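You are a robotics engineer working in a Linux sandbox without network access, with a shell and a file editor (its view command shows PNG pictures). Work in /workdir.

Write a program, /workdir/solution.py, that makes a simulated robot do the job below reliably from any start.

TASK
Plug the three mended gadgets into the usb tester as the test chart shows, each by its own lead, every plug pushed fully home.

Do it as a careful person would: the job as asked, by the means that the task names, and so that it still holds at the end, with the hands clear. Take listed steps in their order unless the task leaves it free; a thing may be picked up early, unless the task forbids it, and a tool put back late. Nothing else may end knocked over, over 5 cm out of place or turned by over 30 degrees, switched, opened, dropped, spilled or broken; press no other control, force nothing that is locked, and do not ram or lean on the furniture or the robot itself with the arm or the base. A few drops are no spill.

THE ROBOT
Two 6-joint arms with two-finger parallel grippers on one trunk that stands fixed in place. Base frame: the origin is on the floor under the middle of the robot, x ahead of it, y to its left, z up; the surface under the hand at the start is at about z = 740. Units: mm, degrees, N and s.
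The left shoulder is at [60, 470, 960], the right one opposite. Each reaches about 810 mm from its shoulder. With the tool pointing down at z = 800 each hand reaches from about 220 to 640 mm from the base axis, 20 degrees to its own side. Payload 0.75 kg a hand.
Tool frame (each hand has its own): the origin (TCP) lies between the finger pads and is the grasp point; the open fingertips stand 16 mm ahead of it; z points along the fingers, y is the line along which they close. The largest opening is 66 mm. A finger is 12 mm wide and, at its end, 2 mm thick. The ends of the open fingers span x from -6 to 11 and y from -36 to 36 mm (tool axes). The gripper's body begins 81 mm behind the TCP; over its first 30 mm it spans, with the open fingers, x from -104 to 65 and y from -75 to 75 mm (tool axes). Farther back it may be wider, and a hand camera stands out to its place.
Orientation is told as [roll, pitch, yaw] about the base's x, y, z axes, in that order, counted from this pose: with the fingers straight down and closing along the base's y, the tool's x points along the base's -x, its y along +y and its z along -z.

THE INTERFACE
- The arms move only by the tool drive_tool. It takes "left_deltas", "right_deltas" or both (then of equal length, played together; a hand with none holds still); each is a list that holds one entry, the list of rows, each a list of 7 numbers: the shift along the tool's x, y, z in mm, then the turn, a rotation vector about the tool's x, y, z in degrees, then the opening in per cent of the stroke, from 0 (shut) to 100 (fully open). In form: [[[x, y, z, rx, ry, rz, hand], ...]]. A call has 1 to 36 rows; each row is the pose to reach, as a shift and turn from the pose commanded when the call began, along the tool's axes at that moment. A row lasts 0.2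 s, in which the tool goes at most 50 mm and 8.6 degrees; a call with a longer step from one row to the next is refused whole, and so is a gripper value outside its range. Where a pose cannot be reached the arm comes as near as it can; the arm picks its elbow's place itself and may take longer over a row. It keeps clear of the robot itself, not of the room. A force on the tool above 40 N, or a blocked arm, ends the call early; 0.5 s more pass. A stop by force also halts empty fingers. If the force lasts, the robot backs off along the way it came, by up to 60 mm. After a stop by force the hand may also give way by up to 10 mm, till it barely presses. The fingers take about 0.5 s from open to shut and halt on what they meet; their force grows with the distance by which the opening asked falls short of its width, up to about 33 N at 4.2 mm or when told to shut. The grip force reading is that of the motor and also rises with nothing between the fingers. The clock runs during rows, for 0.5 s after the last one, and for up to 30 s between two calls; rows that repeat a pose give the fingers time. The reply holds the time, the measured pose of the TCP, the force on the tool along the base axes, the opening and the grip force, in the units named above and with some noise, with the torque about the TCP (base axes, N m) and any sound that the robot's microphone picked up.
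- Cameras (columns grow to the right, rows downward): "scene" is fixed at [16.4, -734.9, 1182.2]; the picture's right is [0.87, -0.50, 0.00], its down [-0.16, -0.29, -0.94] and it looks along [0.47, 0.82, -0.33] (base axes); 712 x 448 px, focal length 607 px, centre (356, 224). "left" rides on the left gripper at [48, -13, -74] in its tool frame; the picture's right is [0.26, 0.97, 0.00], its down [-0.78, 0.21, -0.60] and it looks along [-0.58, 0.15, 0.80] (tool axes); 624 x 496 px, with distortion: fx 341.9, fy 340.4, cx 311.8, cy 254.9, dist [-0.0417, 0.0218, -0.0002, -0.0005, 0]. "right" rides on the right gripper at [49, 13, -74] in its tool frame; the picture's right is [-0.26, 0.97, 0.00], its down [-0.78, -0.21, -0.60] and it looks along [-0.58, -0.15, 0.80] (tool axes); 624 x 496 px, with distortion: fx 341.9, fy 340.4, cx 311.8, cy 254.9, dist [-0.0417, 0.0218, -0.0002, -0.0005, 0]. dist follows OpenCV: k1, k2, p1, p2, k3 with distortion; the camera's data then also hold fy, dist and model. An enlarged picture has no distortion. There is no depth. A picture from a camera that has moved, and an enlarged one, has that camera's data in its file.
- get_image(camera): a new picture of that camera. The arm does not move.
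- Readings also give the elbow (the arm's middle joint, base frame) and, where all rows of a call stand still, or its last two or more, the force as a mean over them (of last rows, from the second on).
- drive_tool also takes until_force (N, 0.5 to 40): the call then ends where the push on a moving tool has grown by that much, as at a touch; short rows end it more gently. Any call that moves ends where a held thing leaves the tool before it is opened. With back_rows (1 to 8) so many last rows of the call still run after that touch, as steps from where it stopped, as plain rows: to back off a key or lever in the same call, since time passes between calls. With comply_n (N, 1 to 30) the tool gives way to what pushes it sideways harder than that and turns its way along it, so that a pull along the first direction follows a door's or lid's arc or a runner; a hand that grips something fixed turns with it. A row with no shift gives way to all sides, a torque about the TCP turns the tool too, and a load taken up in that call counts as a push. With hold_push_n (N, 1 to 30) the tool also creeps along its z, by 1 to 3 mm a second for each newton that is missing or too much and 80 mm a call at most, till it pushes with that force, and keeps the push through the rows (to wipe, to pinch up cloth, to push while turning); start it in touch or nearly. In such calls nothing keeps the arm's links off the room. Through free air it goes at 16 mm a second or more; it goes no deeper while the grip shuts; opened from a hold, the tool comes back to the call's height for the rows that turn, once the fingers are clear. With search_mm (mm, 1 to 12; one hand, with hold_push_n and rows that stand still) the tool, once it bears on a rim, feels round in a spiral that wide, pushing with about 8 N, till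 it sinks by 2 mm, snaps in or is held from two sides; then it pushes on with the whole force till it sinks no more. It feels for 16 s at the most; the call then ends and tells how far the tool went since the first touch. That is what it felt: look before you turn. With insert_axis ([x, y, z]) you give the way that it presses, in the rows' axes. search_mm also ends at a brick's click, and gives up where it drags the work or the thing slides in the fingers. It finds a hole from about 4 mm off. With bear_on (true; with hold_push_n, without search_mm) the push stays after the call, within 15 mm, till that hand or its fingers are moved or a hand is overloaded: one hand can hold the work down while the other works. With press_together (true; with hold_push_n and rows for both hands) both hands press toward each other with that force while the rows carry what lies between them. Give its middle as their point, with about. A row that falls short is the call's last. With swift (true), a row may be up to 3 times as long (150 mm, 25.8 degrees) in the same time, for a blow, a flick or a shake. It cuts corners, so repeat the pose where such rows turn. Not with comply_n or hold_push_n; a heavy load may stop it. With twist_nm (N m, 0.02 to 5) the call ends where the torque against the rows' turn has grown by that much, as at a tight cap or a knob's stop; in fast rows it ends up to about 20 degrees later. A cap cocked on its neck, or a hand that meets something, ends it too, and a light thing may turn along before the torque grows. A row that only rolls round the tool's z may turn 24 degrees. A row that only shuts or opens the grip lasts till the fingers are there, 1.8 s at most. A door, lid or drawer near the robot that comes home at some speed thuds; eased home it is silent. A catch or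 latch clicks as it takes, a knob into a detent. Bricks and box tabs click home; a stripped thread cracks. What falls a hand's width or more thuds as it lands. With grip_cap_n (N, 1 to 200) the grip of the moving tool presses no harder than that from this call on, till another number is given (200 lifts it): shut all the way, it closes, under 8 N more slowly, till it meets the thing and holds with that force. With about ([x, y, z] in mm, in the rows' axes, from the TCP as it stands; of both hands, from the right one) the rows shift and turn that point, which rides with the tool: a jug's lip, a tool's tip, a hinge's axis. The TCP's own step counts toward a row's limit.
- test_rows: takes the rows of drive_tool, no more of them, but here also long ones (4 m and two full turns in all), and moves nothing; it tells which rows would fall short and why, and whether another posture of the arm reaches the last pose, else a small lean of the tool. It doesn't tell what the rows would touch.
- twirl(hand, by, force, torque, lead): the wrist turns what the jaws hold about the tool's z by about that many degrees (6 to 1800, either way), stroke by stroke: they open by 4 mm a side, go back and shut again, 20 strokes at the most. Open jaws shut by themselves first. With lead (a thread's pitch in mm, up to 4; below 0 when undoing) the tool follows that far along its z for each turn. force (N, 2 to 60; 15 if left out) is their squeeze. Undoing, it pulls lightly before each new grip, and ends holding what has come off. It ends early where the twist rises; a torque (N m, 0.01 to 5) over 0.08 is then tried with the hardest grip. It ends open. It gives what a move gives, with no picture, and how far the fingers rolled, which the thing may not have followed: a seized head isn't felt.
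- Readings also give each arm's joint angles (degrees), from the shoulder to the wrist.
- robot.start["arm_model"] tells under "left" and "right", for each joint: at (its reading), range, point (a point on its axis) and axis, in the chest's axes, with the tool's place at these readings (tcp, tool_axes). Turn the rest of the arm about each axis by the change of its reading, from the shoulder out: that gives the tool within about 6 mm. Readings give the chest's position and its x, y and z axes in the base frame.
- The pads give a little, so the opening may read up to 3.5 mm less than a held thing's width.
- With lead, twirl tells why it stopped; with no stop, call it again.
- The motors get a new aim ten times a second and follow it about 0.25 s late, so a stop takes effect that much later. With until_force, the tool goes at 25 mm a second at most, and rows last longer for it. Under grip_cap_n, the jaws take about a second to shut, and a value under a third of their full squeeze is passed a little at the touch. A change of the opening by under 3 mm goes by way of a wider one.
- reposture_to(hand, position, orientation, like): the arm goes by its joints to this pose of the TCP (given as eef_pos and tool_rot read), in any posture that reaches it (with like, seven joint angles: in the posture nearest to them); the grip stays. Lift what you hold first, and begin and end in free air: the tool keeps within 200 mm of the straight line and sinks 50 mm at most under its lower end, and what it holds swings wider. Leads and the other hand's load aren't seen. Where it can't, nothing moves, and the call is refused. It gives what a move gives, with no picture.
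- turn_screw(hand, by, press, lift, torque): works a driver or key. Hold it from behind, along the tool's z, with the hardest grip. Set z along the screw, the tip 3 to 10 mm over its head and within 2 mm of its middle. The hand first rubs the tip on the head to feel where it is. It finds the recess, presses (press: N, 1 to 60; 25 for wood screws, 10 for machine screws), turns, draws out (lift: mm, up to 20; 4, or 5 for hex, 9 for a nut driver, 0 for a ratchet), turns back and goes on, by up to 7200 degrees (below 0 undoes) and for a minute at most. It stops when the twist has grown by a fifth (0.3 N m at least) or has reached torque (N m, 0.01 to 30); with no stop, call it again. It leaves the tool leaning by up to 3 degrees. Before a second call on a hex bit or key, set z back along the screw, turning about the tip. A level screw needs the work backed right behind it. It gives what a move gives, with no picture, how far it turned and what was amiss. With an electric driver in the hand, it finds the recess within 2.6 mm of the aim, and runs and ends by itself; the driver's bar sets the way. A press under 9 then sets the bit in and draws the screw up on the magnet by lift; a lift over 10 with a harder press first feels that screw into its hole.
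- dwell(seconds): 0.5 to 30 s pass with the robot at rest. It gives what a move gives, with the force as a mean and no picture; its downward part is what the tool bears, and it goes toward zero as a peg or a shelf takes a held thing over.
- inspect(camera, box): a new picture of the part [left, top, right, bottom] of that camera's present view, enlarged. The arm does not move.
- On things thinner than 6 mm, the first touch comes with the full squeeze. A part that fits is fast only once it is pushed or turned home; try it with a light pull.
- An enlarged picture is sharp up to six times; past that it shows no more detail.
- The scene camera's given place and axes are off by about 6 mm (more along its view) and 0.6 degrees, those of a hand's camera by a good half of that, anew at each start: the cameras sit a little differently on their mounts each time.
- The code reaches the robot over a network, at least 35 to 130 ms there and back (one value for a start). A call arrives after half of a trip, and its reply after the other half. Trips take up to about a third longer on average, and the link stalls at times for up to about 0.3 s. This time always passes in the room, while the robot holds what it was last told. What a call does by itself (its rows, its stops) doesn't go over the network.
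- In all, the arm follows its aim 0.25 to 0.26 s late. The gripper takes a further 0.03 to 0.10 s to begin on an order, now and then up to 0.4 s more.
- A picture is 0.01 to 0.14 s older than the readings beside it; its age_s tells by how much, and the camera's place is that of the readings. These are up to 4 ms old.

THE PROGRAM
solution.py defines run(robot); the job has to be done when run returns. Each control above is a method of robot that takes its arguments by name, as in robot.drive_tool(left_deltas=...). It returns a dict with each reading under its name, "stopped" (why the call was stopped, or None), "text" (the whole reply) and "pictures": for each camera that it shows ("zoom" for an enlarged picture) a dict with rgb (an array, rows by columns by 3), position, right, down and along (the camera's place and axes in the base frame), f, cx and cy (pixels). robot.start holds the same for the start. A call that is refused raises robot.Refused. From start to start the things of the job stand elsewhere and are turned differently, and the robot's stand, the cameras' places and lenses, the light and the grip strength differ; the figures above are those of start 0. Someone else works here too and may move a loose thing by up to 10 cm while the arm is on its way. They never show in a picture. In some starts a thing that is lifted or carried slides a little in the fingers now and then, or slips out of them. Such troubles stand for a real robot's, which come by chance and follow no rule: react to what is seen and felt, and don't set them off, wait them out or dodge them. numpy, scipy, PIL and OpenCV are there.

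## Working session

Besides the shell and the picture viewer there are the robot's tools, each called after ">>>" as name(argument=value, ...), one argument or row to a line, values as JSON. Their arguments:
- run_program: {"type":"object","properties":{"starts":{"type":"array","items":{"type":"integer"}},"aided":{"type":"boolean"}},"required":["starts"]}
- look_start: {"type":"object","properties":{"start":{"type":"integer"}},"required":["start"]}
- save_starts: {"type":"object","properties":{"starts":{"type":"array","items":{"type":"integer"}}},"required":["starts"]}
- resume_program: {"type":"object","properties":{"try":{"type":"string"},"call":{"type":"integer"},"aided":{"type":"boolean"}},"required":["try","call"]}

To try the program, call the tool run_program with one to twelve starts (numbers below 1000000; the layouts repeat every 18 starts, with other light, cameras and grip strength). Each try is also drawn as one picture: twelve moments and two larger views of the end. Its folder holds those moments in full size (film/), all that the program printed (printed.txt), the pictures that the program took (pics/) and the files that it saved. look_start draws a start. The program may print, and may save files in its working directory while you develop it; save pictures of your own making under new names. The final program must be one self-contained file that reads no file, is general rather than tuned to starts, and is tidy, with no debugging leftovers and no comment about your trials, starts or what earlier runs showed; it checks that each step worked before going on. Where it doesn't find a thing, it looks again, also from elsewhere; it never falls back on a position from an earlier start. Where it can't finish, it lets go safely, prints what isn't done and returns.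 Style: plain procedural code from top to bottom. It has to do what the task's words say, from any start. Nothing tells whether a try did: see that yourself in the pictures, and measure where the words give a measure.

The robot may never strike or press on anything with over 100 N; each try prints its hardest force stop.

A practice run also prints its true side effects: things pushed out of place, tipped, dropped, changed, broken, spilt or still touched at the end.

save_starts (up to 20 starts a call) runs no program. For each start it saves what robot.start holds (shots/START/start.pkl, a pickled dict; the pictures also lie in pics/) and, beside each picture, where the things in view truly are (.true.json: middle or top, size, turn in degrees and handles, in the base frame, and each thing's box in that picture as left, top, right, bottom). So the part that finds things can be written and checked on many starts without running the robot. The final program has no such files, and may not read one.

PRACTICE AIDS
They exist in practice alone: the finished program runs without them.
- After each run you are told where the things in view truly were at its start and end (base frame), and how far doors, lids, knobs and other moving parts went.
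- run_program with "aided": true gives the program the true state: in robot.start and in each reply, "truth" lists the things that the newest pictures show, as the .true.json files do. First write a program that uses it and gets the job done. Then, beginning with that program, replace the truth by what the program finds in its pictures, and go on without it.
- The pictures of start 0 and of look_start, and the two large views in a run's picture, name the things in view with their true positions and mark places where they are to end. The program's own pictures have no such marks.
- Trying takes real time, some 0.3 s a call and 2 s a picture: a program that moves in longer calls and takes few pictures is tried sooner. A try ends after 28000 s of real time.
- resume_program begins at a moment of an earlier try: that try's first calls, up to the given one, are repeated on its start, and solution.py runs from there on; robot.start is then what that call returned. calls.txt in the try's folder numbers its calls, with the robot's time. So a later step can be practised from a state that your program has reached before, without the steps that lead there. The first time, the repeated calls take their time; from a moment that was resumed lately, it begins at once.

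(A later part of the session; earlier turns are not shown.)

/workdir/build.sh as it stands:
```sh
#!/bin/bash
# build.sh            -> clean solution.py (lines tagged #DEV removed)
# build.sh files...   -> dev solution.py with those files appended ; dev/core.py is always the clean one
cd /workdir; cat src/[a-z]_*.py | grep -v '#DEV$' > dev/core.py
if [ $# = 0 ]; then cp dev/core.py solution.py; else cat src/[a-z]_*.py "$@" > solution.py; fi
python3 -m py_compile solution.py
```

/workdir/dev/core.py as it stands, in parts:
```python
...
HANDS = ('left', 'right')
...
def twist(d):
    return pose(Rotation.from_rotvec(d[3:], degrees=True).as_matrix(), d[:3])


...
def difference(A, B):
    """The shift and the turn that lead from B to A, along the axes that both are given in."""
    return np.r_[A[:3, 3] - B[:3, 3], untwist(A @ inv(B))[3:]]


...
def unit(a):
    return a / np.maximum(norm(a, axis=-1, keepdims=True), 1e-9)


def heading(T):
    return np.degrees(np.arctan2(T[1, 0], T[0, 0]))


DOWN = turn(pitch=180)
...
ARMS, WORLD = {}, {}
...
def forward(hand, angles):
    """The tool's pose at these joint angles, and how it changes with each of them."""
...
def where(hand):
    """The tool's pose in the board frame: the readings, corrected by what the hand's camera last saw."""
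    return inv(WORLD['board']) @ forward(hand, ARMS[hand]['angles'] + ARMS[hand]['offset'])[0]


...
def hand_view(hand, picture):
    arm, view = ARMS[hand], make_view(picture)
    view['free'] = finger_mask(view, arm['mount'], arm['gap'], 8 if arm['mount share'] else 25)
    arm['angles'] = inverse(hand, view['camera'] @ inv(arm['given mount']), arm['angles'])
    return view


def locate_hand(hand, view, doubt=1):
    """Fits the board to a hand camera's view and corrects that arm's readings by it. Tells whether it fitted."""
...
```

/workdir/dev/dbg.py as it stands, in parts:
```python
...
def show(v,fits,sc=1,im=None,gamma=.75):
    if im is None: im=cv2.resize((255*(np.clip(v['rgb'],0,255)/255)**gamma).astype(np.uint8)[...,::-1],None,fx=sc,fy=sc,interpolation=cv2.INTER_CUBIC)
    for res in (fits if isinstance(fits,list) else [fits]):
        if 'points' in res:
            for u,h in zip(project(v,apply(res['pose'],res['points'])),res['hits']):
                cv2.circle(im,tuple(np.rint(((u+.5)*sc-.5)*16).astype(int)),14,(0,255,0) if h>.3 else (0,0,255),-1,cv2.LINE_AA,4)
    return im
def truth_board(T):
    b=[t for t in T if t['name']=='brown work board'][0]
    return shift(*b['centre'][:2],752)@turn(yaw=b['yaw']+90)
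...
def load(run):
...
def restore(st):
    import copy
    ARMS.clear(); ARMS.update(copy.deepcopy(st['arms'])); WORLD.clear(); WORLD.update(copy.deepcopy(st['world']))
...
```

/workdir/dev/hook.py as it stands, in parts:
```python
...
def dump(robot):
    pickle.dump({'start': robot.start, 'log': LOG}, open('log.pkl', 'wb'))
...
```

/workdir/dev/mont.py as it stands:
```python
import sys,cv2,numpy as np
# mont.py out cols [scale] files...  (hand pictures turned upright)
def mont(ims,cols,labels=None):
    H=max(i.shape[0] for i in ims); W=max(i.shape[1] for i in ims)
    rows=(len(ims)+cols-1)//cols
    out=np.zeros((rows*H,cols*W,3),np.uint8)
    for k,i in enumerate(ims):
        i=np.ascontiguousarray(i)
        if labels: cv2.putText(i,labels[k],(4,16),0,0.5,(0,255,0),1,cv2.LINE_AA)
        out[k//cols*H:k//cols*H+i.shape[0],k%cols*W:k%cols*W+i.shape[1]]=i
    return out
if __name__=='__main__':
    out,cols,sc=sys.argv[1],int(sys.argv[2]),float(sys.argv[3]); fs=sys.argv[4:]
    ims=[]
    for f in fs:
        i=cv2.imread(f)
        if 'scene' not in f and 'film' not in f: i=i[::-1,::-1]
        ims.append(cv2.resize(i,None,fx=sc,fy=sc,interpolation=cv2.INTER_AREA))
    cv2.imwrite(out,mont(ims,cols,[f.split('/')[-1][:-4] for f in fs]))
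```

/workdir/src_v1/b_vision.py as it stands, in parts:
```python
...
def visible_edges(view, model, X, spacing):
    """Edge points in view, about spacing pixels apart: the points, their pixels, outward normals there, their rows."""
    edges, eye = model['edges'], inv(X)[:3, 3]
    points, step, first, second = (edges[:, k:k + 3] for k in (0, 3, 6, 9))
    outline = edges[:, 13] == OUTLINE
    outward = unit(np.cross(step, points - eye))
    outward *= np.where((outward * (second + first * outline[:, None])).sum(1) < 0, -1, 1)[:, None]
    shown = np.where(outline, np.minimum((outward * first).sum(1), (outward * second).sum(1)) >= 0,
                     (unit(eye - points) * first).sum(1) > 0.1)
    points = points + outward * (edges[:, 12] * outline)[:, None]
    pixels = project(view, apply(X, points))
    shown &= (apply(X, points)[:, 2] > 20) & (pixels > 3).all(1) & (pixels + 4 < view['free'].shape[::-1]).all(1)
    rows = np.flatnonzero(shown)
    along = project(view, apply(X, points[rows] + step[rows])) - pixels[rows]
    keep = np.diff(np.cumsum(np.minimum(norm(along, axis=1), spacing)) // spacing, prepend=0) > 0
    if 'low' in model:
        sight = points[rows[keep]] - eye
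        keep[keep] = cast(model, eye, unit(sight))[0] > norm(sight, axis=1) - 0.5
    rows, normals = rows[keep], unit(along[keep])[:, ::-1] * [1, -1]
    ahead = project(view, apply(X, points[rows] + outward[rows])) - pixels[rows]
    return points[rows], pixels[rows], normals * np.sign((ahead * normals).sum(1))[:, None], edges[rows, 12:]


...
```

```bash
cd /workdir && grep -n "white\|close\|TROUBLE\|LOOK FAILED" runs/012_start19/log.txt | sed -n 1,75p | cut -c1-220
```

```text
5:[5]   saw white small 0.88 [-136.46  216.99    5.      0.     -0.     90.  ] truth [-136.  215.    5.] 90 tilt 90 [752.0, 762.0]
10:[8]   saw white usb 0.87 [-136.48 -176.72    5.55    0.05   -0.01  -90.29] truth [-133. -177.    5.] -90 tilt 90 [752.0, 763.0]
16:[13]   close 0.76 [ -36.1  -186.85    5.89    0.26    0.38  -90.13] truth [ -33. -187.    6.] -90 tilt 90 [752.0, 764.0] bias [ 0.84  0.48  0.39  0.12 -0.49 -0.02]
43:[43]   close 0.85 [-35.68 207.4    5.34  -0.1    0.08  89.76] truth [-37. 206.   5.] 91 tilt 90 [752.0, 763.0] bias [ 0.21  0.23  0.01  0.18 -0.16 -0.06]
49:[50] TROUBLE fake slip
56:[59]   close 0.84 [-34.31 204.59   5.31  -0.07   0.11  78.39] truth [-36. 204.   5.] 79 tilt 90 [752.0, 763.0] bias [ 0.23  0.23 -0.47  0.19 -0.17 -0.12]
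78:[85]   close 0.76 [ -86.62 -221.81    5.      0.19   -0.07  -90.28] truth [ -84. -221.    5.] -90 tilt 90 [752.0, 762.0] bias [ 0.32  0.08  0.1  -0.12 -0.24  0.03]
90:[99] TROUBLE fake slip
97:[108]   close 0.8 [  25.24 -240.29    4.97   -0.11   -0.07  -19.28] truth [  26. -240.    5.] -19 tilt 90 [752.0, 762.0] bias [ 1.01  0.51  1.1  -0.01 -0.32  0.11]
123:[137]   saw white small 0.8 [-136.73  216.64    4.99    0.05   -0.03   89.78] truth [-137.  215.    5.] 90 tilt 90 [752.0, 762.0]
126:[140]   close 0.81 [-88.88 131.14   5.48  -0.02   0.02  87.45] truth [-88. 130.   5.] 88 tilt 90 [752.0, 763.0] bias [-0.21 -0.09 -0.2   0.   -0.02 -0.16]
151:[168]   saw white small 0.89 [-137.03  216.72    4.99    0.02   -0.     89.44] truth [-137.  215.    5.] 90 tilt 90 [752.0, 762.0]
152:[168] DIRECT white night light left -30.0 433.31 403.69
154:[171]   close 0.83 [-136.99  216.83    5.09   -0.13   -0.22   89.26] truth [-137.  215.    5.] 90 tilt 90 [752.0, 762.0] bias [ 0.23 -0.09 -1.06  0.16 -0.1   0.05]
161:[180] TROUBLE fake slip
165:[186]   saw white small 0.88 [ 10.34 234.18   4.94  -0.04   0.09  19.77] truth [  7. 234.   5.] 21 tilt 90 [752.0, 762.0]
166:[186] DIRECT white night light left -30.0 402.66 403.69
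168:[189]   close 0.87 [  9.36 234.17   4.91   0.03   0.13  21.07] truth [  7. 234.   5.] 21 tilt 90 [752.0, 762.0] bias [ 0.6   0.5  -0.37  0.28 -0.16 -0.13]
183:[205] DONE white night light 389.1
185:[210]   saw white usb 0.79 [-134.7   -86.99    5.53   -0.07    0.02  -97.2 ] truth [-132.  -87.    5.] -97 tilt 90 [752.0, 763.0]
186:[210] DIRECT white port A left -30.0 520.03 478.2
188:[214]   close 0.0 False truth [-132.  -87.    5.] -97 tilt 90 [752.0, 763.0] bias [-0.39 -0.8   0.44 -0.25 -0.05  0.02]
189:[214] TROUBLE the white usb plug doesn't lie where it was seen
191:[217]   saw white usb 0.81 [-134.73  -87.29    5.54   -0.08   -0.06  -97.23] truth [-132.  -87.    5.] -97 tilt 90 [752.0, 763.0]
192:[217] DIRECT white port A left -30.0 520.3 478.2
194:[221]   close 0.0 False truth [-132.  -87.    5.] -97 tilt 90 [752.0, 763.0] bias [-0.21 -1.67  2.21 -0.34 -0.08 -0.04]
195:[221] TROUBLE the white usb plug doesn't lie where it was seen
197:[224]   saw white usb 0.78 [-134.71  -87.33    5.53   -0.06   -0.02  -97.12] truth [-132.  -87.    5.] -97 tilt 90 [752.0, 763.0]
198:[224] DIRECT white port A left -30.0 520.22 478.2
200:[228]   close 0.0 False truth [-132.  -87.    5.] -97 tilt 90 [752.0, 763.0] bias [ 0.14 -0.17  0.93 -0.24 -0.04  0.12]
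201:[228] TROUBLE the white usb plug doesn't lie where it was seen
203:[231]   saw white usb 0.8 [-134.73  -87.38    5.53   -0.08   -0.03  -97.17] truth [-132.  -87.    5.] -97 tilt 90 [752.0, 763.0]
204:[231] DIRECT white port A left -30.0 520.32 478.2
206:[235]   close 0.0 False truth [-132.  -87.    5.] -97 tilt 90 [752.0, 763.0] bias [-0.43 -0.84  0.85 -0.3  -0.1   0.1 ]
207:[235] TROUBLE the white usb plug doesn't lie where it was seen
209:[238]   saw white usb 0.8 [-134.72  -87.31    5.53   -0.06   -0.03  -97.1 ] truth [-132.  -87.    5.] -97 tilt 90 [752.0, 763.0]
210:[238] DIRECT white port A left -30.0 520.18 478.2
212:[242]   close 0.0 False truth [-132.  -87.    5.] -97 tilt 90 [752.0, 763.0] bias [-0.64 -0.26  0.81 -0.35 -0.19  0.03]
213:[242] TROUBLE the white usb plug doesn't lie where it was seen
214:[244]   LOOK FAILED left 0.27502137
215:[245]   LOOK FAILED left 0.2334039
216:[246] TROUBLE the left camera doesn't make out the board
217:[248]   LOOK FAILED left 0.050451156
218:[249]   LOOK FAILED left 0.05521223
219:[250] TROUBLE the left camera doesn't make out the board
227:[259]   saw white usb 0.81 [-134.74  -87.21    5.53   -0.05   -0.02  -97.17] truth [-132.  -87.    5.] -97 tilt 90 [752.0, 763.0]
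228:[259] DIRECT white port A left -30.0 520.16 478.2
230:[263]   close 0.0 False truth [-132.  -87.    5.] -97 tilt 90 [752.0, 763.0] bias [-0.35 -0.84  1.42 -0.29 -0.13  0.04]
231:[263] TROUBLE the white usb plug doesn't lie where it was seen
233:[266]   saw white usb 0.8 [-134.72  -87.3     5.53   -0.07   -0.02  -97.18] truth [-132.  -87.    5.] -97 tilt 90 [752.0, 763.0]
234:[266] DIRECT white port A left -30.0 520.26 478.2
236:[270]   close 0.0 False truth [-132.  -87.    5.] -97 tilt 90 [752.0, 763.0] bias [-0.66 -0.44  0.77 -0.27 -0.18 -0.01]
237:[270] TROUBLE the white usb plug doesn't lie where it was seen
239:[273]   saw white usb 0.8 [-134.73  -87.37    5.54   -0.08   -0.03  -97.23] truth [-132.  -87.    5.] -97 tilt 90 [752.0, 763.0]
240:[273] DIRECT white port A left -30.0 520.37 478.2
242:[277]   close 0.0 False truth [-132.  -87.    5.] -97 tilt 90 [752.0, 763.0] bias [-0.22 -0.2   1.23 -0.38 -0.24  0.04]
243:[277] TROUBLE the white usb plug doesn't lie where it was seen
245:[280]   saw white usb 0.81 [-134.74  -87.34    5.54   -0.1    -0.03  -97.17] truth [-132.  -87.    5.] -97 tilt 90 [752.0, 763.0]
246:[280] DIRECT white port A left -30.0 520.27 478.2
248:[284]   close 0.0 False truth [-132.  -87.    5.] -97 tilt 90 [752.0, 763.0] bias [-0.21 -0.5   1.83 -0.37 -0.16  0.11]
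249:[284] TROUBLE the white usb plug doesn't lie where it was seen
251:[287]   saw white usb 0.79 [-134.73  -87.38    5.53   -0.08   -0.03  -97.16] truth [-132.  -87.    5.] -97 tilt 90 [752.0, 763.0]
252:[287] DIRECT white port A left -30.0 520.3 478.2
254:[291]   close 0.0 False truth [-132.  -87.    5.] -97 tilt 90 [752.0, 763.0] bias [ 0.16 -1.47  2.72 -0.56 -0.4   0.05]
255:[291] TROUBLE the white usb plug doesn't lie where it was seen
256:[293]   LOOK FAILED left 0.11304823
257:[294]   LOOK FAILED left 0.0784813
258:[295] TROUBLE the left camera doesn't make out the board
259:[297]   LOOK FAILED left 0.047226954
260:[298]   LOOK FAILED left 0.052591305
261:[299] TROUBLE the left camera doesn't make out the board
269:[308]   saw white usb 0.79 [-134.7   -87.29    5.52   -0.04   -0.01  -97.08] truth [-132.  -87.    5.] -97 tilt 90 [752.0, 763.0]
270:[308] DIRECT white port A left -30.0 520.15 478.2
272:[312]   close 0.0 False truth [-132.  -87.    5.] -97 tilt 90 [752.0, 763.0] bias [-0.16 -0.57  1.8  -0.35 -0.26 -0.02]
273:[312] TROUBLE the white usb plug doesn't lie where it was seen
```

```bash
cd /workdir && cat > dev/x1.py <<'EOF'
from dbg import *
# picture, materials for calls n of a run
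run=sys.argv[1]; st,log=load(run); ims=[]
for n in map(int,sys.argv[2:]):
    n-=1; restore(log[n][3]); hand=log[n][1]['camera']; p=log[n][2]['pictures'][hand]
    v=hand_view(hand,dict(p,rgb=np.array(Image.open(p['file']).convert('RGB')))); ok=locate_hand(hand,v); f=v['fit']
    print(n+1,hand,ok,round(f['share'],2),round(f['count']),f['doubt'],(inv(f['pose'])@inv(ARMS[hand]['mount']))[:3,3])
    M=v['materials']
    pal=np.array([(40,70,130),(120,220,240),(90,0,90),(255,255,255),(255,80,0),(0,140,255)],np.float32)
    mm=np.clip(M[...,:6]@pal,0,255).astype(np.uint8)
    ims+=[show(v,f,gamma=1)[::-1,::-1],mm[::-1,::-1]]
cv2.imwrite('v/a.png',mont(ims,4 if len(ims)>4 else 2))
EOF
python3 dev/x1.py 012_start19 210 214 244 248
```

```text
210 right True 0.44 198 [0.74 1.18 0.36 0.19 0.13 0.07] [-139.22 -172.23  132.8 ]
214 left True 0.61 154 [0.54 0.48 0.28 0.11 0.12 0.08] [-139.08  -40.79   51.37]
244 left True 0.32 27 [5.36 5.07 4.13 0.78 0.92 0.43] [ 37.97 207.33 148.22]
248 left False 0.05 16 [2.35 1.8  0.57 0.31 0.44 0.19] [ -0.33  24.37 104.13]
```

View /workdir/v/a.png

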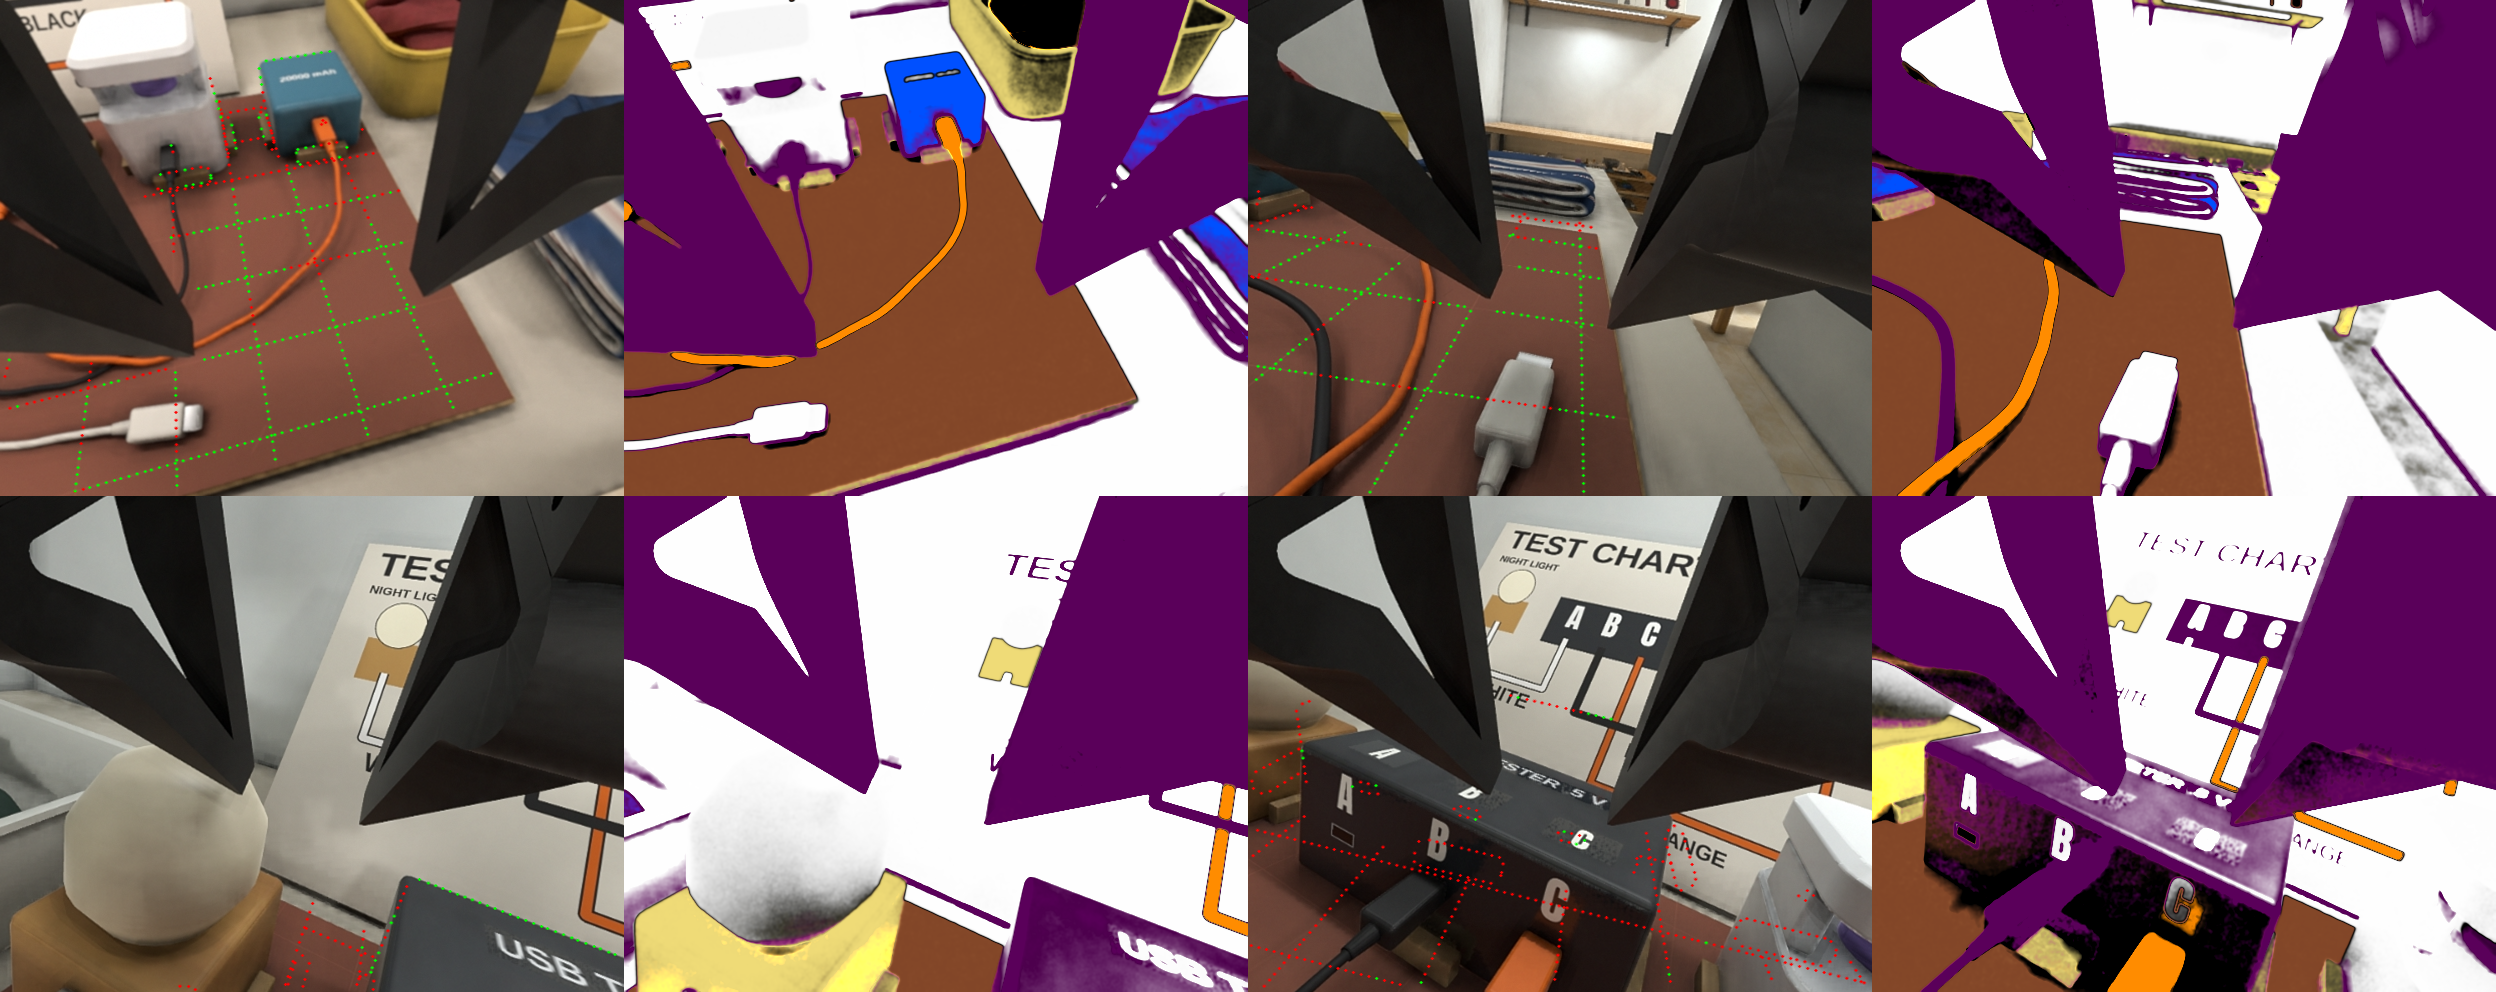

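```bash
cd /workdir && sed -n '176,222p' runs/012_start19/log.txt | cut -c1-200; grep -n "277" src_v1/*.py | head
```

```text
[198]   standoff night light mouth [-0.79 -0.08 -0.01] 0.98 bias [ 2.19  1.96 -0.22  0.45 -0.24 -0.33] tip [-16.11  -1.49  -0.11  -0.4    0.2    0.11]
[200]   look left 0.54 112 [ 0.99 -1.78  3.79 -3.86 -4.33  6.45]
[200]   poke [ 1.12 -0.18  0.45  0.17  0.14 -0.02] [-9.  3.  5.]
[201]   push [ 55.66 227.6   34.37] 3.0 None 14
[202]   push [ 56.9  227.07  34.1 ] 4.9 None 17
[203]   push [ 57.59 226.92  33.9 ] 7.4 None 20
[204]   push [ 60.98 226.95  34.01] 5.9 snap 18
[205] DONE white night light 389.1
[210]   look right 0.44 198 [ 1.09 -0.34  0.24 -0.07 -0.32  0.18]
[210]   saw white usb 0.79 [-134.7   -86.99    5.53   -0.07    0.02  -97.2 ] truth [-132.  -87.    5.] -97 tilt 90 [752.0, 763.0]
[210] DIRECT white port A left -30.0 520.03 478.2
[214]   look left 0.62 156 [ -1.86  -9.61  18.53   8.95  -9.65 -10.82]
[214]   close 0.0 False truth [-132.  -87.    5.] -97 tilt 90 [752.0, 763.0] bias [-0.39 -0.8   0.44 -0.25 -0.05  0.02]
[214] TROUBLE the white usb plug doesn't lie where it was seen
[217]   look right 0.47 258 [ 0.85 -0.26  0.12  0.02 -0.33 -0.05]
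[217]   saw white usb 0.81 [-134.73  -87.29    5.54   -0.08   -0.06  -97.23] truth [-132.  -87.    5.] -97 tilt 90 [752.0, 763.0]
[217] DIRECT white port A left -30.0 520.3 478.2
[221]   look left 0.65 160 [ -1.53 -11.71  23.07   7.71 -13.59  -9.08]
[221]   close 0.0 False truth [-132.  -87.    5.] -97 tilt 90 [752.0, 763.0] bias [-0.21 -1.67  2.21 -0.34 -0.08 -0.04]
[221] TROUBLE the white usb plug doesn't lie where it was seen
[224]   look right 0.46 252 [ 0.86 -0.25  0.11  0.01 -0.34 -0.04]
[224]   saw white usb 0.78 [-134.71  -87.33    5.53   -0.06   -0.02  -97.12] truth [-132.  -87.    5.] -97 tilt 90 [752.0, 763.0]
[224] DIRECT white port A left -30.0 520.22 478.2
[228]   look left 0.68 166 [ -1.5  -12.64  24.95   7.36 -14.38  -9.17]
[228]   close 0.0 False truth [-132.  -87.    5.] -97 tilt 90 [752.0, 763.0] bias [ 0.14 -0.17  0.93 -0.24 -0.04  0.12]
[228] TROUBLE the white usb plug doesn't lie where it was seen
[231]   look right 0.47 258 [ 0.86 -0.28  0.12  0.01 -0.32 -0.04]
[231]   saw white usb 0.8 [-134.73  -87.38    5.53   -0.08   -0.03  -97.17] truth [-132.  -87.    5.] -97 tilt 90 [752.0, 763.0]
[231] DIRECT white port A left -30.0 520.32 478.2
[235]   look left 0.7 163 [ -1.49 -13.11  25.79   7.37 -14.72  -9.32]
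[235]   close 0.0 False truth [-132.  -87.    5.] -97 tilt 90 [752.0, 763.0] bias [-0.43 -0.84  0.85 -0.3  -0.1   0.1 ]
[235] TROUBLE the white usb plug doesn't lie where it was seen
[238]   look right 0.47 258 [ 0.85 -0.31  0.15  0.01 -0.33 -0.06]
[238]   saw white usb 0.8 [-134.72  -87.31    5.53   -0.06   -0.03  -97.1 ] truth [-132.  -87.    5.] -97 tilt 90 [752.0, 763.0]
[238] DIRECT white port A left -30.0 520.18 478.2
[242]   look left 0.7 157 [ -1.5  -13.39  26.42   7.33 -15.04  -9.33]
[242]   close 0.0 False truth [-132.  -87.    5.] -97 tilt 90 [752.0, 763.0] bias [-0.64 -0.26  0.81 -0.35 -0.19  0.03]
[242] TROUBLE the white usb plug doesn't lie where it was seen
[244]   LOOK FAILED left 0.27502137
[245]   LOOK FAILED left 0.2334039
[246] TROUBLE the left camera doesn't make out the board
[248]   LOOK FAILED left 0.050451156
[249]   LOOK FAILED left 0.05521223
[250] TROUBLE the left camera doesn't make out the board
[253]   look right 0.3 95 [ 0.69 -0.08  0.21 -0.47 -0.24  0.22]
[253]   in socket port C 0.86 [-0.89 -1.04  0.31 -0.06 -0.52 -0.11]
[255]   look right 0.43 135 [ 0.8  -0.09  0.15 -0.45 -0.1   0.31]
src_v1/b_vision.py:109:    edges = [line((x, -277, 0), (x, 277, 0), up, (1, 0, 0), RIDGE, BOARD, 0.3) for x in np.arange(-3, 4) * 49.6 - 5.9]
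src_v1/b_vision.py:111:    for start, end, (x, y) in (((-167.5, -277, 0), (-167.5, 277, 0), (-0.02, 0)),
src_v1/b_vision.py:112:                               ((-167.5, 277, 0), (167.5, 277, 0), (0, 0.02)),
src_v1/b_vision.py:113:                               ((-167.5, -277, 0), (167.5, -277, 0), (0, -0.02))):
src_v1/b_vision.py:123:    blocks += [((-167.5, -277, -12), (167.5, 277, 0), 0, BOARD), ((55, -145, 90), (135, -65, 105), 0, LIGHT),
src_v1/d_look.py:186:    mask[(cv2.dilate(wide, np.ones((7, 7))) > 0) | (x < -168) | (abs(y) > 277)] = 0
```

```bash
cd /workdir && ls runs/ && ls runs/008_start*/pics 2>/dev/null | wc -l; cat > dev/x2.py <<'EOF'
from dbg import *
import os
rows=[]
for run in sorted(os.listdir('runs')):
    if run[:3] not in ('008','009','010','011','012'): continue
    D=pickle.load(open(f'runs/{run}/log.pkl','rb')); log=D['log']
    for n in range(len(log)-1):
        name,kw,r,s=log[n]
        if name!='get_image' or kw['camera']=='scene' or 'board' not in s['world']: continue
        hand=kw['camera']; restore(log[n+1][3]); after=where(hand); a=ARMS[hand]
        if not s['arms'][hand]['seen']: continue
        a['offset']=s['arms'][hand]['offset']; before=where(hand)
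        d=difference(after,before)
        rows.append((run,n+1,hand,norm(d[:3]),norm(d[3:]),d,heading(after@DOWN),after[:3,3]))
P=np.array([r[3] for r in rows]); R=np.array([r[4] for r in rows])
print(len(rows),np.percentile(P,[50,75,90,99,100]),np.percentile(R,[50,75,90,99,100]))
for r in sorted(rows,key=lambda r:-r[3])[:30]: print(r[0],r[1],r[2],round(r[3],1),round(r[4],1),r[5],round(r[6]),r[7].round())
EOF
python3 dev/x2.py
```

```text
002_start1
003_start1
004_start1
004_start14
004_start2
004_start4
005_start1
006_start1
007_start1
007_start14
007_start2
007_start4
008_start1
008_start4
009_start0
009_start14
009_start2
009_start5
010_start3
010_start6
011_start10
011_start11
011_start12
011_start13
011_start15
011_start7
011_start8
011_start9
012_start16
012_start17
012_start18
012_start19
012_start20
012_start21
317
1475 [ 1.09  3.8   6.74 13.93 41.15] [0.2  0.64 1.3  2.73 6.82]
012_start19 214 left 41.1 4.6 [-7.19 38.86 11.46 -4.07 -0.07 -2.19] -100 [-139.  -41.   52.]
012_start20 228 left 21.9 6.8 [ 13.09 -13.12  11.75  -4.49  -5.07   0.77] 7 [  6. 100.  61.]
012_start17 143 right 20.2 1.8 [19.9  -3.58 -0.63 -0.35 -0.91 -1.46] 83 [-71. 114.  36.]
012_start20 222 left 19.8 4.0 [-19.04  -0.36   5.4   -1.45   1.96  -3.16] -99 [-153.  -81.   46.]
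011_start9 103 right 19.2 2.7 [18.73 -4.16  0.16 -0.41 -2.31 -1.39] 87 [-70. 114.  39.]
012_start21 125 right 18.0 2.6 [-17.81  -2.81  -0.81  -0.39   1.91   1.75] 89 [-108.  122.   40.]
012_start20 119 right 17.7 1.3 [17.47 -0.85  2.76  0.45 -1.05 -0.65] 86 [-73. 119.  40.]
012_start19 168 left 16.5 3.0 [  5.35 -13.44   7.97  -2.41  -0.54  -1.72] -2 [-133.  205.  140.]
012_start17 276 right 15.2 1.1 [-10.03  -9.11  -7.    -0.06  -0.21  -1.09] -1 [-150.  -51.  124.]
011_start9 41 right 15.1 1.8 [14.83 -1.91  1.78  0.48 -1.54 -0.9 ] 91 [-21. 194.  36.]
009_start14 122 left 15.0 1.4 [-12.48   6.42  -5.24   0.56  -0.04   1.25] 1 [-150.  221.  126.]
008_start4 139 left 14.8 2.0 [-12.76   4.91  -5.69  -0.8    1.65  -0.9 ] 0 [  0. 232.  44.]
011_start9 8 right 14.5 1.8 [-1.74 10.08 10.23 -1.37 -0.96  0.51] 1 [ -95. -143.  159.]
012_start21 121 left 14.1 1.8 [-9.43  9.31 -4.86  1.03 -0.33  1.49] 2 [-97. 213. 127.]
009_start14 155 left 14.1 1.3 [13.71  3.25  0.08  0.32 -0.67  1.01] -97 [-124.  -79.   41.]
009_start2 173 right 13.9 2.7 [-12.93   2.65   4.26   1.51   1.26   1.89] 87 [-103.  124.   42.]
011_start13 158 right 13.4 2.1 [ 3.03 10.23  8.07  1.63  0.28  1.29] 1 [-134. -171.  140.]
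012_start21 224 left 13.2 1.8 [12.47  4.27 -0.69  1.09 -0.85  1.18] -88 [-129.  -33.   40.]
011_start13 103 right 12.7 3.3 [-10.     5.7    5.42   2.54   0.25   2.03] 88 [-100.  126.   43.]
008_start1 139 left 12.7 3.4 [ 2.24 -9.67  7.89 -3.04 -0.81 -1.35] -98 [-136.  -87.   44.]
012_start17 262 right 12.6 1.8 [-9.75 -5.46 -5.76 -1.   -0.31 -1.42] -1 [-149. -185.  123.]
009_start5 112 right 12.5 2.3 [-10.55   3.73   5.63   1.79   0.37   1.36] 85 [-100.  122.   41.]
009_start14 162 left 12.5 2.2 [-11.37  -3.81  -3.63   0.06   1.59  -1.56] -3 [-19. 111.  44.]
012_start21 86 right 12.4 1.9 [ 9.6   3.84  6.77  1.05 -0.31  1.55] 1 [ -79. -219.  139.]
012_start17 149 right 12.2 3.8 [-10.04   2.39  -6.57  -1.05   2.77   2.36] 3 [-19.   8.  39.]
012_start21 161 left 12.2 1.3 [-11.44   0.24  -4.23  -0.36   1.18  -0.4 ] 0 [-16. 225.  46.]
012_start18 250 right 11.9 2.1 [3.17 9.56 6.29 1.56 0.27 1.43] 1 [-136. -168.  135.]
011_start9 81 right 11.8 1.5 [-11.11  -1.2   -3.84  -0.69   1.27   0.22] 1 [ -17. -228.   44.]
012_start19 186 left 11.8 3.2 [-4.25 -9.84  4.88 -2.7   0.44 -1.68] -2 [-141.  207.  141.]
008_start1 112 left 11.7 2.2 [  1.97 -10.26   5.36  -1.82  -0.58  -1.14] -1 [-137.  206.  137.]
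```

```bash
cd /workdir && cat > dev/x3.py <<'EOF'
from dbg import *
import os
from scipy.optimize import least_squares
data={}
for run in sorted(os.listdir('runs')):
    if run[:3] not in ('008','009','010','011','012'): continue
    D=pickle.load(open(f'runs/{run}/log.pkl','rb')); log=D['log']; L={'left':[],'right':[]}
    for n in range(len(log)-1):
        name,kw,r,s=log[n]
        if name!='get_image' or kw['camera']=='scene' or 'board' not in s['world']: continue
        hand=kw['camera']; restore(log[n+1][3]); a=ARMS[hand]
        if not a['seen'] or np.allclose(a['offset'],s['arms'][hand]['offset']): continue
        if run=='012_start19' and n>=213 and hand=='left': continue
        L[hand].append((n+1,a['angles'].copy(),where(hand)@a['mount'],a['gap'],a['opening'],a['offset'].copy(),s['arms'][hand]['offset'].copy(),a['mount'].copy()))
    data[run]=(L,log[-1][3],truth_board(D['start']['truth']))
pickle.dump(data,open('dev/looks.pkl','wb'))
for run,(L,st,TB) in data.items():
    restore(st)
    for hand in HANDS:
        a=ARMS[hand]; Q=[l for l in L[hand]]
        def res(p,prior=True):
            out=[]
            for n,q,C,*_ in Q:
                T=inv(WORLD['board']@twist(p[6:12]))@forward(hand,q+p[:6])[0]@a['mount']@twist(np.r_[0,0,0,p[12:15]])
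                out.append(difference(T@inv(a['mount']),C@inv(a['mount']))*[1,1,1,4,4,4])
            return np.r_[np.ravel(out),3*p/np.r_[1,1,1,3,3,3,6,6,2,.2,.2,.6,.5,.5,.5]]
        s=least_squares(res,np.zeros(15)); r=s.fun[:-15].reshape(-1,6)
        print(run,hand,len(Q),'rms',np.sqrt((r**2).mean(0))/[1,1,1,4,4,4],'max',norm(r[:,:3],axis=1).max().round(1),'off',s.x[:6].round(1),'board',s.x[6:12].round(1))
EOF
python3 dev/x3.py
```

```text
008_start1 left 22 rms [0.79 1.84 0.65 0.09 0.16 0.14] max 3.7 off [ 0.3 -0.2 -0.   1.1 -3.3  0.1] board [10.3 -1.5  0.8  0.1  0.  -0.6]
008_start1 right 13 rms [1.42 0.86 0.79 0.12 0.18 0.07] max 2.5 off [ 0.2 -0.1  0.1 -0.1 -0.1 -1.1] board [-0.8 -1.3  0.7 -0.1  0.  -0. ]
008_start4 left 14 rms [0.63 0.9  0.77 0.1  0.09 0.09] max 2.9 off [ 0.3  0.5 -0.7 -1.1  1.5  0.1] board [-6.5 11.3  0.7  0.  -0.   0.1]
008_start4 right 70 rms [1.97 1.23 0.43 0.12 0.15 0.09] max 5.0 off [ 0.1  0.4 -0.1 -2.6  1.3 -4.4] board [-3.6  6.8 -0.7  0.3  0.4 -0.7]
009_start0 left 28 rms [0.62 0.94 0.54 0.11 0.18 0.07] max 2.6 off [ 0.8  0.   0.  -3.  -1.  -0.3] board [ 9.  -3.6  0.8  0.1  0.1 -0.3]
009_start0 right 31 rms [1.05 0.84 0.63 0.1  0.17 0.06] max 2.7 off [ 0.4  0.1 -0.3  0.9  0.   0.6] board [ 0.3 -3.5  1.3 -0.1  0.1  0.1]
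009_start14 left 33 rms [1.2  1.45 0.59 0.09 0.19 0.07] max 4.3 off [ 0.9  0.4 -0.3 -3.4 -0.7 -0.9] board [-5.3  9.9  0.7 -0.1  0.1 -0.1]
009_start14 right 16 rms [1.05 0.93 0.83 0.12 0.12 0.06] max 2.4 off [-1.2 -0.2 -0.1  2.3  0.  -0.8] board [-4.2  3.7  0.8 -0.1  0.  -0.2]
009_start2 left 38 rms [0.74 1.03 0.48 0.08 0.11 0.1 ] max 4.0 off [-0.2  0.1 -0.4  0.8  0.9 -2. ] board [-4.5  6.8  0.5  0.   0.  -0.1]
009_start2 right 31 rms [1.44 1.09 0.57 0.11 0.22 0.06] max 3.4 off [-1.4 -0.1  0.2  3.3 -0.8  1. ] board [1.2 8.7 0.6 0.  0.2 0. ]
009_start5 left 24 rms [0.73 0.5  0.58 0.11 0.15 0.12] max 2.0 off [ 1.1  0.1 -0.4 -1.1 -0.8  4.8] board [ 4.3  5.3  0.7  0.   0.1 -0.4]
009_start5 right 34 rms [1.16 0.86 0.52 0.09 0.21 0.09] max 2.7 off [-0.5 -0.2  0.2  1.3  1.1 -5.1] board [ 3.5  7.   1.  -0.1  0.1 -0.1]
010_start3 left 48 rms [2.18 1.27 1.08 0.25 0.39 0.24] max 5.2 off [-1.9 -0.2  0.2  4.4  0.7 -3.3] board [-6.3 -3.2  0.9 -0.   0.2  0.1]
010_start3 right 38 rms [1.24 1.05 0.57 0.1  0.15 0.08] max 4.3 off [-0.1  0.2  0.  -1.9  1.8  1. ] board [-9.6 -5.3  0.6  0.1  0.1 -0.3]
010_start6 left 38 rms [1.22 0.96 0.67 0.09 0.2  0.08] max 4.3 off [ 0.   0.1 -0.  -1.2 -2.4  2.5] board [ 1.1 -0.1  0.4 -0.   0.1 -0.1]
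010_start6 right 33 rms [1.11 1.25 0.55 0.11 0.19 0.06] max 3.4 off [ 0.5  0.2 -0.2 -1.8 -1.8 -2.8] board [-3.5 -4.4  0.7  0.   0.1 -0.1]
011_start10 left 32 rms [1.06 0.83 0.46 0.08 0.17 0.1 ] max 3.2 off [-0.3  0.  -0.1  2.8  0.7 -1.6] board [-2.1  0.8  0.7  0.   0.1  0. ]
011_start10 right 30 rms [0.94 1.28 0.62 0.11 0.16 0.06] max 3.3 off [ 0.2  0.3 -0.1 -2.5  1.1 -1.2] board [5.5 2.  0.7 0.1 0.2 0.2]
011_start11 left 31 rms [1.03 0.74 0.44 0.12 0.15 0.11] max 2.8 off [-0.5 -0.3  0.6  2.2 -0.6  1.6] board [ 7.  -4.1 -0.2 -0.   0.1 -0.6]
011_start11 right 30 rms [0.8  0.87 0.48 0.11 0.14 0.06] max 2.1 off [ 0.  -0.1  0.1  1.6 -0.  -0.1] board [ 4.7  3.8  0.5 -0.   0.1  0. ]
011_start12 left 24 rms [0.88 1.2  0.81 0.1  0.17 0.1 ] max 3.1 off [-1.3 -0.3 -0.   4.3 -0.9 -1. ] board [ 4.8 -8.   0.7  0.1  0.1 -0.3]
011_start12 right 33 rms [1.27 0.94 0.59 0.09 0.16 0.06] max 4.5 off [ 0.1  0.1 -0.1  0.3  0.9 -1.9] board [-4.4 -4.4  1.   0.   0.2 -0.1]
011_start13 left 29 rms [1.02 0.77 0.38 0.09 0.13 0.09] max 3.0 off [ 0.8  0.5 -0.2 -3.7  2.2  1.7] board [-4.4  7.7  0.4 -0.1  0.1  0.2]
011_start13 right 32 rms [0.95 1.13 0.5  0.13 0.18 0.06] max 3.4 off [-1.3 -0.2  0.2  4.5 -1.9 -2.1] board [5.3 9.3 0.3 0.1 0.2 0.2]
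011_start15 left 29 rms [0.61 0.72 0.5  0.07 0.18 0.08] max 2.3 off [-0.2 -0.3  0.2  1.1  1.8 -3.1] board [ 0.6 -3.6  0.5  0.1  0.   0.1]
011_start15 right 29 rms [1.05 0.79 0.41 0.1  0.16 0.06] max 2.3 off [ 0.8  0.2  0.2 -2.2 -0.8 -0.5] board [ 5.7 -2.8 -0.1  0.1  0.1  0.3]
011_start7 left 34 rms [1.05 0.93 0.6  0.09 0.16 0.09] max 3.4 off [-1.  -0.1  0.2  4.3  0.3  2. ] board [ 1.2 -1.8  0.6  0.   0.2 -0.3]
011_start7 right 34 rms [0.85 0.99 0.85 0.16 0.16 0.07] max 3.4 off [-0.5 -0.3 -0.1  2.8 -0.3  1.3] board [ 5.9  5.8  1.1 -0.1  0.   0.2]
011_start8 left 35 rms [0.89 1.12 0.65 0.11 0.23 0.09] max 3.8 off [-1.  -0.4  0.1  2.6 -0.6 -0.8] board [-6.6 -0.9  0.4  0.1 -0.   0.3]
011_start8 right 29 rms [1.5  0.88 0.58 0.09 0.24 0.04] max 4.7 off [-1.  -0.1 -0.1  2.   0.3  1.4] board [-9.6 -1.9  1.1 -0.   0.1 -0.2]
011_start9 left 13 rms [0.64 0.81 0.87 0.17 0.12 0.15] max 2.0 off [ 0.5 -0.3  0.4 -1.4 -0.6  0.4] board [ 6.7 -3.9  0.5  0.1  0.  -0.3]
011_start9 right 42 rms [1.21 1.35 0.91 0.26 0.15 0.06] max 6.9 off [ 1.6  0.6 -0.5 -4.1  0.6  0.3] board [ 2.3 -7.2  0.3  0.   0.2 -0. ]
012_start16 left 28 rms [0.58 0.52 0.74 0.2  0.17 0.1 ] max 3.0 off [ 0.2  0.1 -0.1  0.6 -1.7 -0.2] board [ 7.9 -1.2  0.8  0.   0.1 -0.7]
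012_start16 right 57 rms [0.86 0.58 0.37 0.1  0.2  0.04] max 3.5 off [0.1 0.  0.1 0.4 1.4 2.4] board [-2.7  1.5  1.1  0.1  0.2 -0.3]
012_start17 left 37 rms [0.81 0.61 0.52 0.11 0.22 0.08] max 3.0 off [ 0.4  0.1 -0.1 -4.7  0.8 -0.1] board [-5.  -1.4  0.9  0.   0.1  0.7]
012_start17 right 50 rms [1.11 0.95 0.56 0.12 0.16 0.08] max 2.8 off [ 1.6  0.5 -0.4 -5.3 -0.9  4.7] board [ -7.2 -14.7   0.7   0.2   0.2  -0.1]
012_start18 left 47 rms [0.44 0.52 0.35 0.11 0.13 0.08] max 2.1 off [ 1.5 -0.1  0.2 -2.8 -1.   0.3] board [10.5  1.6  0.7  0.   0.1 -0.6]
012_start18 right 39 rms [1.   0.57 0.62 0.11 0.18 0.07] max 2.2 off [ 0.3 -0.1 -0.   0.9  0.   1.4] board [ 8.2  4.8  1.  -0.1  0.1  0.1]
012_start19 left 32 rms [0.82 0.49 0.67 0.11 0.16 0.13] max 1.7 off [ 0.4 -0.2 -0.1  0.9 -3.3  0.5] board [11.8 -5.7  0.9  0.1  0.1 -0.4]
012_start19 right 51 rms [0.78 0.55 0.74 0.1  0.12 0.05] max 3.0 off [ 0.4 -0.2 -0.1  0.1  0.1 -0.8] board [ 2.3 -2.1  0.9 -0.1  0.   0.2]
012_start20 left 33 rms [0.83 1.09 0.68 0.13 0.19 0.11] max 3.3 off [-0.9 -0.  -0.1  1.   0.9 -1.9] board [  2.  -12.7   1.    0.1   0.1   0.3]
012_start20 right 34 rms [1.3  1.19 0.51 0.13 0.16 0.08] max 4.0 off [-0.4  0.1 -0.1  3.3 -0.8  0.9] board [-3.  -9.6  0.1  0.1  0.1  0.5]
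012_start21 left 35 rms [1.51 1.14 0.67 0.12 0.2  0.12] max 5.2 off [-0.8 -0.  -0.2  4.4  0.9 -3.2] board [-8.   9.5  0.7 -0.   0.1 -0.2]
012_start21 right 34 rms [1.25 1.22 0.6  0.13 0.2  0.05] max 3.5 off [-0.7  0.   0.4 -1.7  1.6  0.6] board [ 1.  10.2  0.5  0.1  0.2 -0.4]
```

```bash
cd /workdir && cat > dev/x4.py <<'EOF'
from dbg import *
data=pickle.load(open('dev/looks.pkl','rb'))
def trial(prior,drift,R=np.r_[[.05]*3,[.02]*3],verbose=False,scale=False):
    out=[]
    for run,(L,st,TB) in data.items():
        restore(st)
        for hand in HANDS:
            a=ARMS[hand]; x=np.zeros(12); P=np.diag(prior**2.); last=None
            for k,(n,q,C,gap,op,off,off0,mount) in enumerate(L[hand]):
                seen=C@inv(mount)
                tool=lambda e: inv(WORLD['board']@twist(e[6:]))@forward(hand,q+e[:6])[0]
                d=difference(seen,tool(x))
                old=difference(seen,inv(WORLD['board'])@forward(hand,q+off0)[0])
                f=1 if last is None or not scale else min(1,0.2+norm(q-last)/30); last=q
                P=P+np.diag((f*drift)**2); x0=x
                for _ in range(2):
                    T=tool(x); H=np.array([difference(tool(x+e),T) for e in np.eye(12)*.01]).T/.01
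                    K=P@H.T@inv(H@P@H.T+np.diag(R**2)); x=x0+K@(difference(seen,T)+H@(x-x0))
                P=P-K@H@P
                out.append((run,n,hand,k,norm(d[:3]),norm(d[3:]),norm(old[:3]),norm(old[3:]),norm(difference(seen,tool(x))[:3])))
    A=np.array([o[3:] for o in out]); m=A[:,0]>0
    print('new',np.percentile(A[m,1],[50,75,90,99,100]),np.percentile(A[m,2],[50,90,99,100]),'old',np.percentile(A[m,3],[50,75,90,99,100]),'left',A[:,5].max())
    if verbose:
        for o in sorted([o for o in out if o[3]>0],key=lambda o:-o[4])[:12]: print(o[:4],np.round(o[4:],1))
        print('first',np.percentile(A[~m,1],[50,90,100]),np.percentile(A[~m,2],[50,90,100]))
prior=np.r_[1,.4,.4,3,2,2.5,7,7,1,.15,.15,.4]
trial(prior,np.r_[[0.02]*6,1,1,.6,.1,.1,.1],verbose=True)
trial(prior,np.r_[[0.02]*6,1,1,.6,.1,.1,.1],scale=True)
trial(prior,np.r_[.02,.02,.02,.1,.1,.1,1,1,.6,.05,.05,.05])
trial(prior,np.r_[.02,.02,.02,.1,.1,.1,1.5,1.5,1,.1,.1,.1])
EOF
time python3 dev/x4.py
```

```text
new [ 0.57  2.11  3.5   6.24 13.81] [0.16 0.5  0.91 1.72] old [ 1.12  3.8   6.68 13.73 21.95] left 0.045220801718140115
('011_start9', 8, 'right', 1) [13.8  1.7 14.5  1.8  0. ]
('011_start9', 5, 'left', 1) [10.1  0.5 11.2  0.5  0. ]
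('011_start13', 103, 'right', 18) [ 9.6  1.1 12.7  3.3  0. ]
('011_start11', 5, 'left', 1) [ 9.5  0.3 10.5  0.3  0. ]
('009_start5', 53, 'right', 7) [8.2 0.9 6.7 1.6 0. ]
('009_start5', 112, 'right', 20) [ 7.6  0.5 12.5  2.3  0. ]
('010_start6', 186, 'left', 24) [7.3 0.7 4.3 0.8 0. ]
('011_start13', 177, 'left', 20) [7.3 0.3 9.6 1.8 0. ]
('011_start9', 41, 'right', 8) [ 6.7  1.1 15.1  1.8  0. ]
('012_start18', 8, 'right', 1) [6.7 0.3 4.  0.3 0. ]
('010_start3', 301, 'left', 34) [6.6 0.9 8.2 0.9 0. ]
('011_start13', 8, 'right', 1) [6.6 0.6 5.  0.6 0. ]
first [ 9.67 18.34 22.62] [3.26 4.85 6.76]
new [ 0.56  2.09  3.51  5.98 13.81] [0.16 0.5  0.91 1.72] old [ 1.12  3.8   6.68 13.73 21.95] left 0.05051776611718779
new [ 0.57  2.11  3.58  6.35 13.88] [0.16 0.52 0.99 1.73] old [ 1.12  3.8   6.68 13.73 21.95] left 0.059856810525313546
new [ 0.55  2.07  3.53  6.33 13.92] [0.16 0.51 0.94 1.72] old [ 1.12  3.8   6.68 13.73 21.95] left 0.021600617735570635
real	2m6.074s
user	2m6.119s
sys	0m0.104s
```

```bash
cd /workdir && cp -r src src_v2 && cat runs/0{08,09,10,11,12}*/log.txt | grep "  look " | awk '{print $5, $4}' | sort -n | head -12 | tr '\n' ';'; echo; cat runs/0{08,09,10,11,12}*/log.txt | grep "  look " | awk '{print $4, $5}' | sort -n | head -30 | tr '\n' ';'
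python3 - <<'EOF'
import re
p='src/b_vision.py'; s=open(p).read()
old='''    shown = np.where(outline, np.minimum((outward * first).sum(1), (outward * second).sum(1)) >= 0,
                     (unit(eye - points) * first).sum(1) > 0.1)
'''
new='''    facing = [(unit(eye - points) * normal).sum(1) for normal in (first, second)]
    shown = np.where(outline, facing[0] * facing[1] <= 0, facing[0] > 0.1)
'''
assert old in s
open(p,'w').write(s.replace(old,new))
EOF
./build.sh dev/hook.py && python3 dev/x1.py 012_start19 210 214 253 189
```

```text
59 0.38;68 0.29;69 0.39;70 0.34;71 0.46;72 0.4;72 0.47;74 0.46;78 0.43;79 0.31;79 0.42;79 0.45;
0.29 101;0.29 68;0.3 92;0.3 95;0.3 96;0.31 103;0.31 110;0.31 79;0.31 99;0.32 102;0.32 87;0.32 89;0.33 100;0.33 101;0.33 112;0.33 114;0.33 115;0.33 81;0.33 92;0.33 94;0.33 99;0.34 102;0.34 113;0.34 116;0.34 125;0.34 70;0.34 89;0.34 96;0.34 98;0.35 101;210 right True 0.43 221 [0.65 1.02 0.29 0.16 0.11 0.06] [-139.35 -172.68  132.41]
214 left True 0.49 141 [0.67 0.43 0.34 0.1  0.12 0.1 ] [-139.04  -90.04   51.38]
253 right True 0.31 96 [1.11 0.92 0.25 0.17 0.22 0.06] [-4.37  4.65 87.52]
189 left True 0.63 155 [0.63 0.49 0.17 0.11 0.17 0.08] [  6.14 239.19  35.17]
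```

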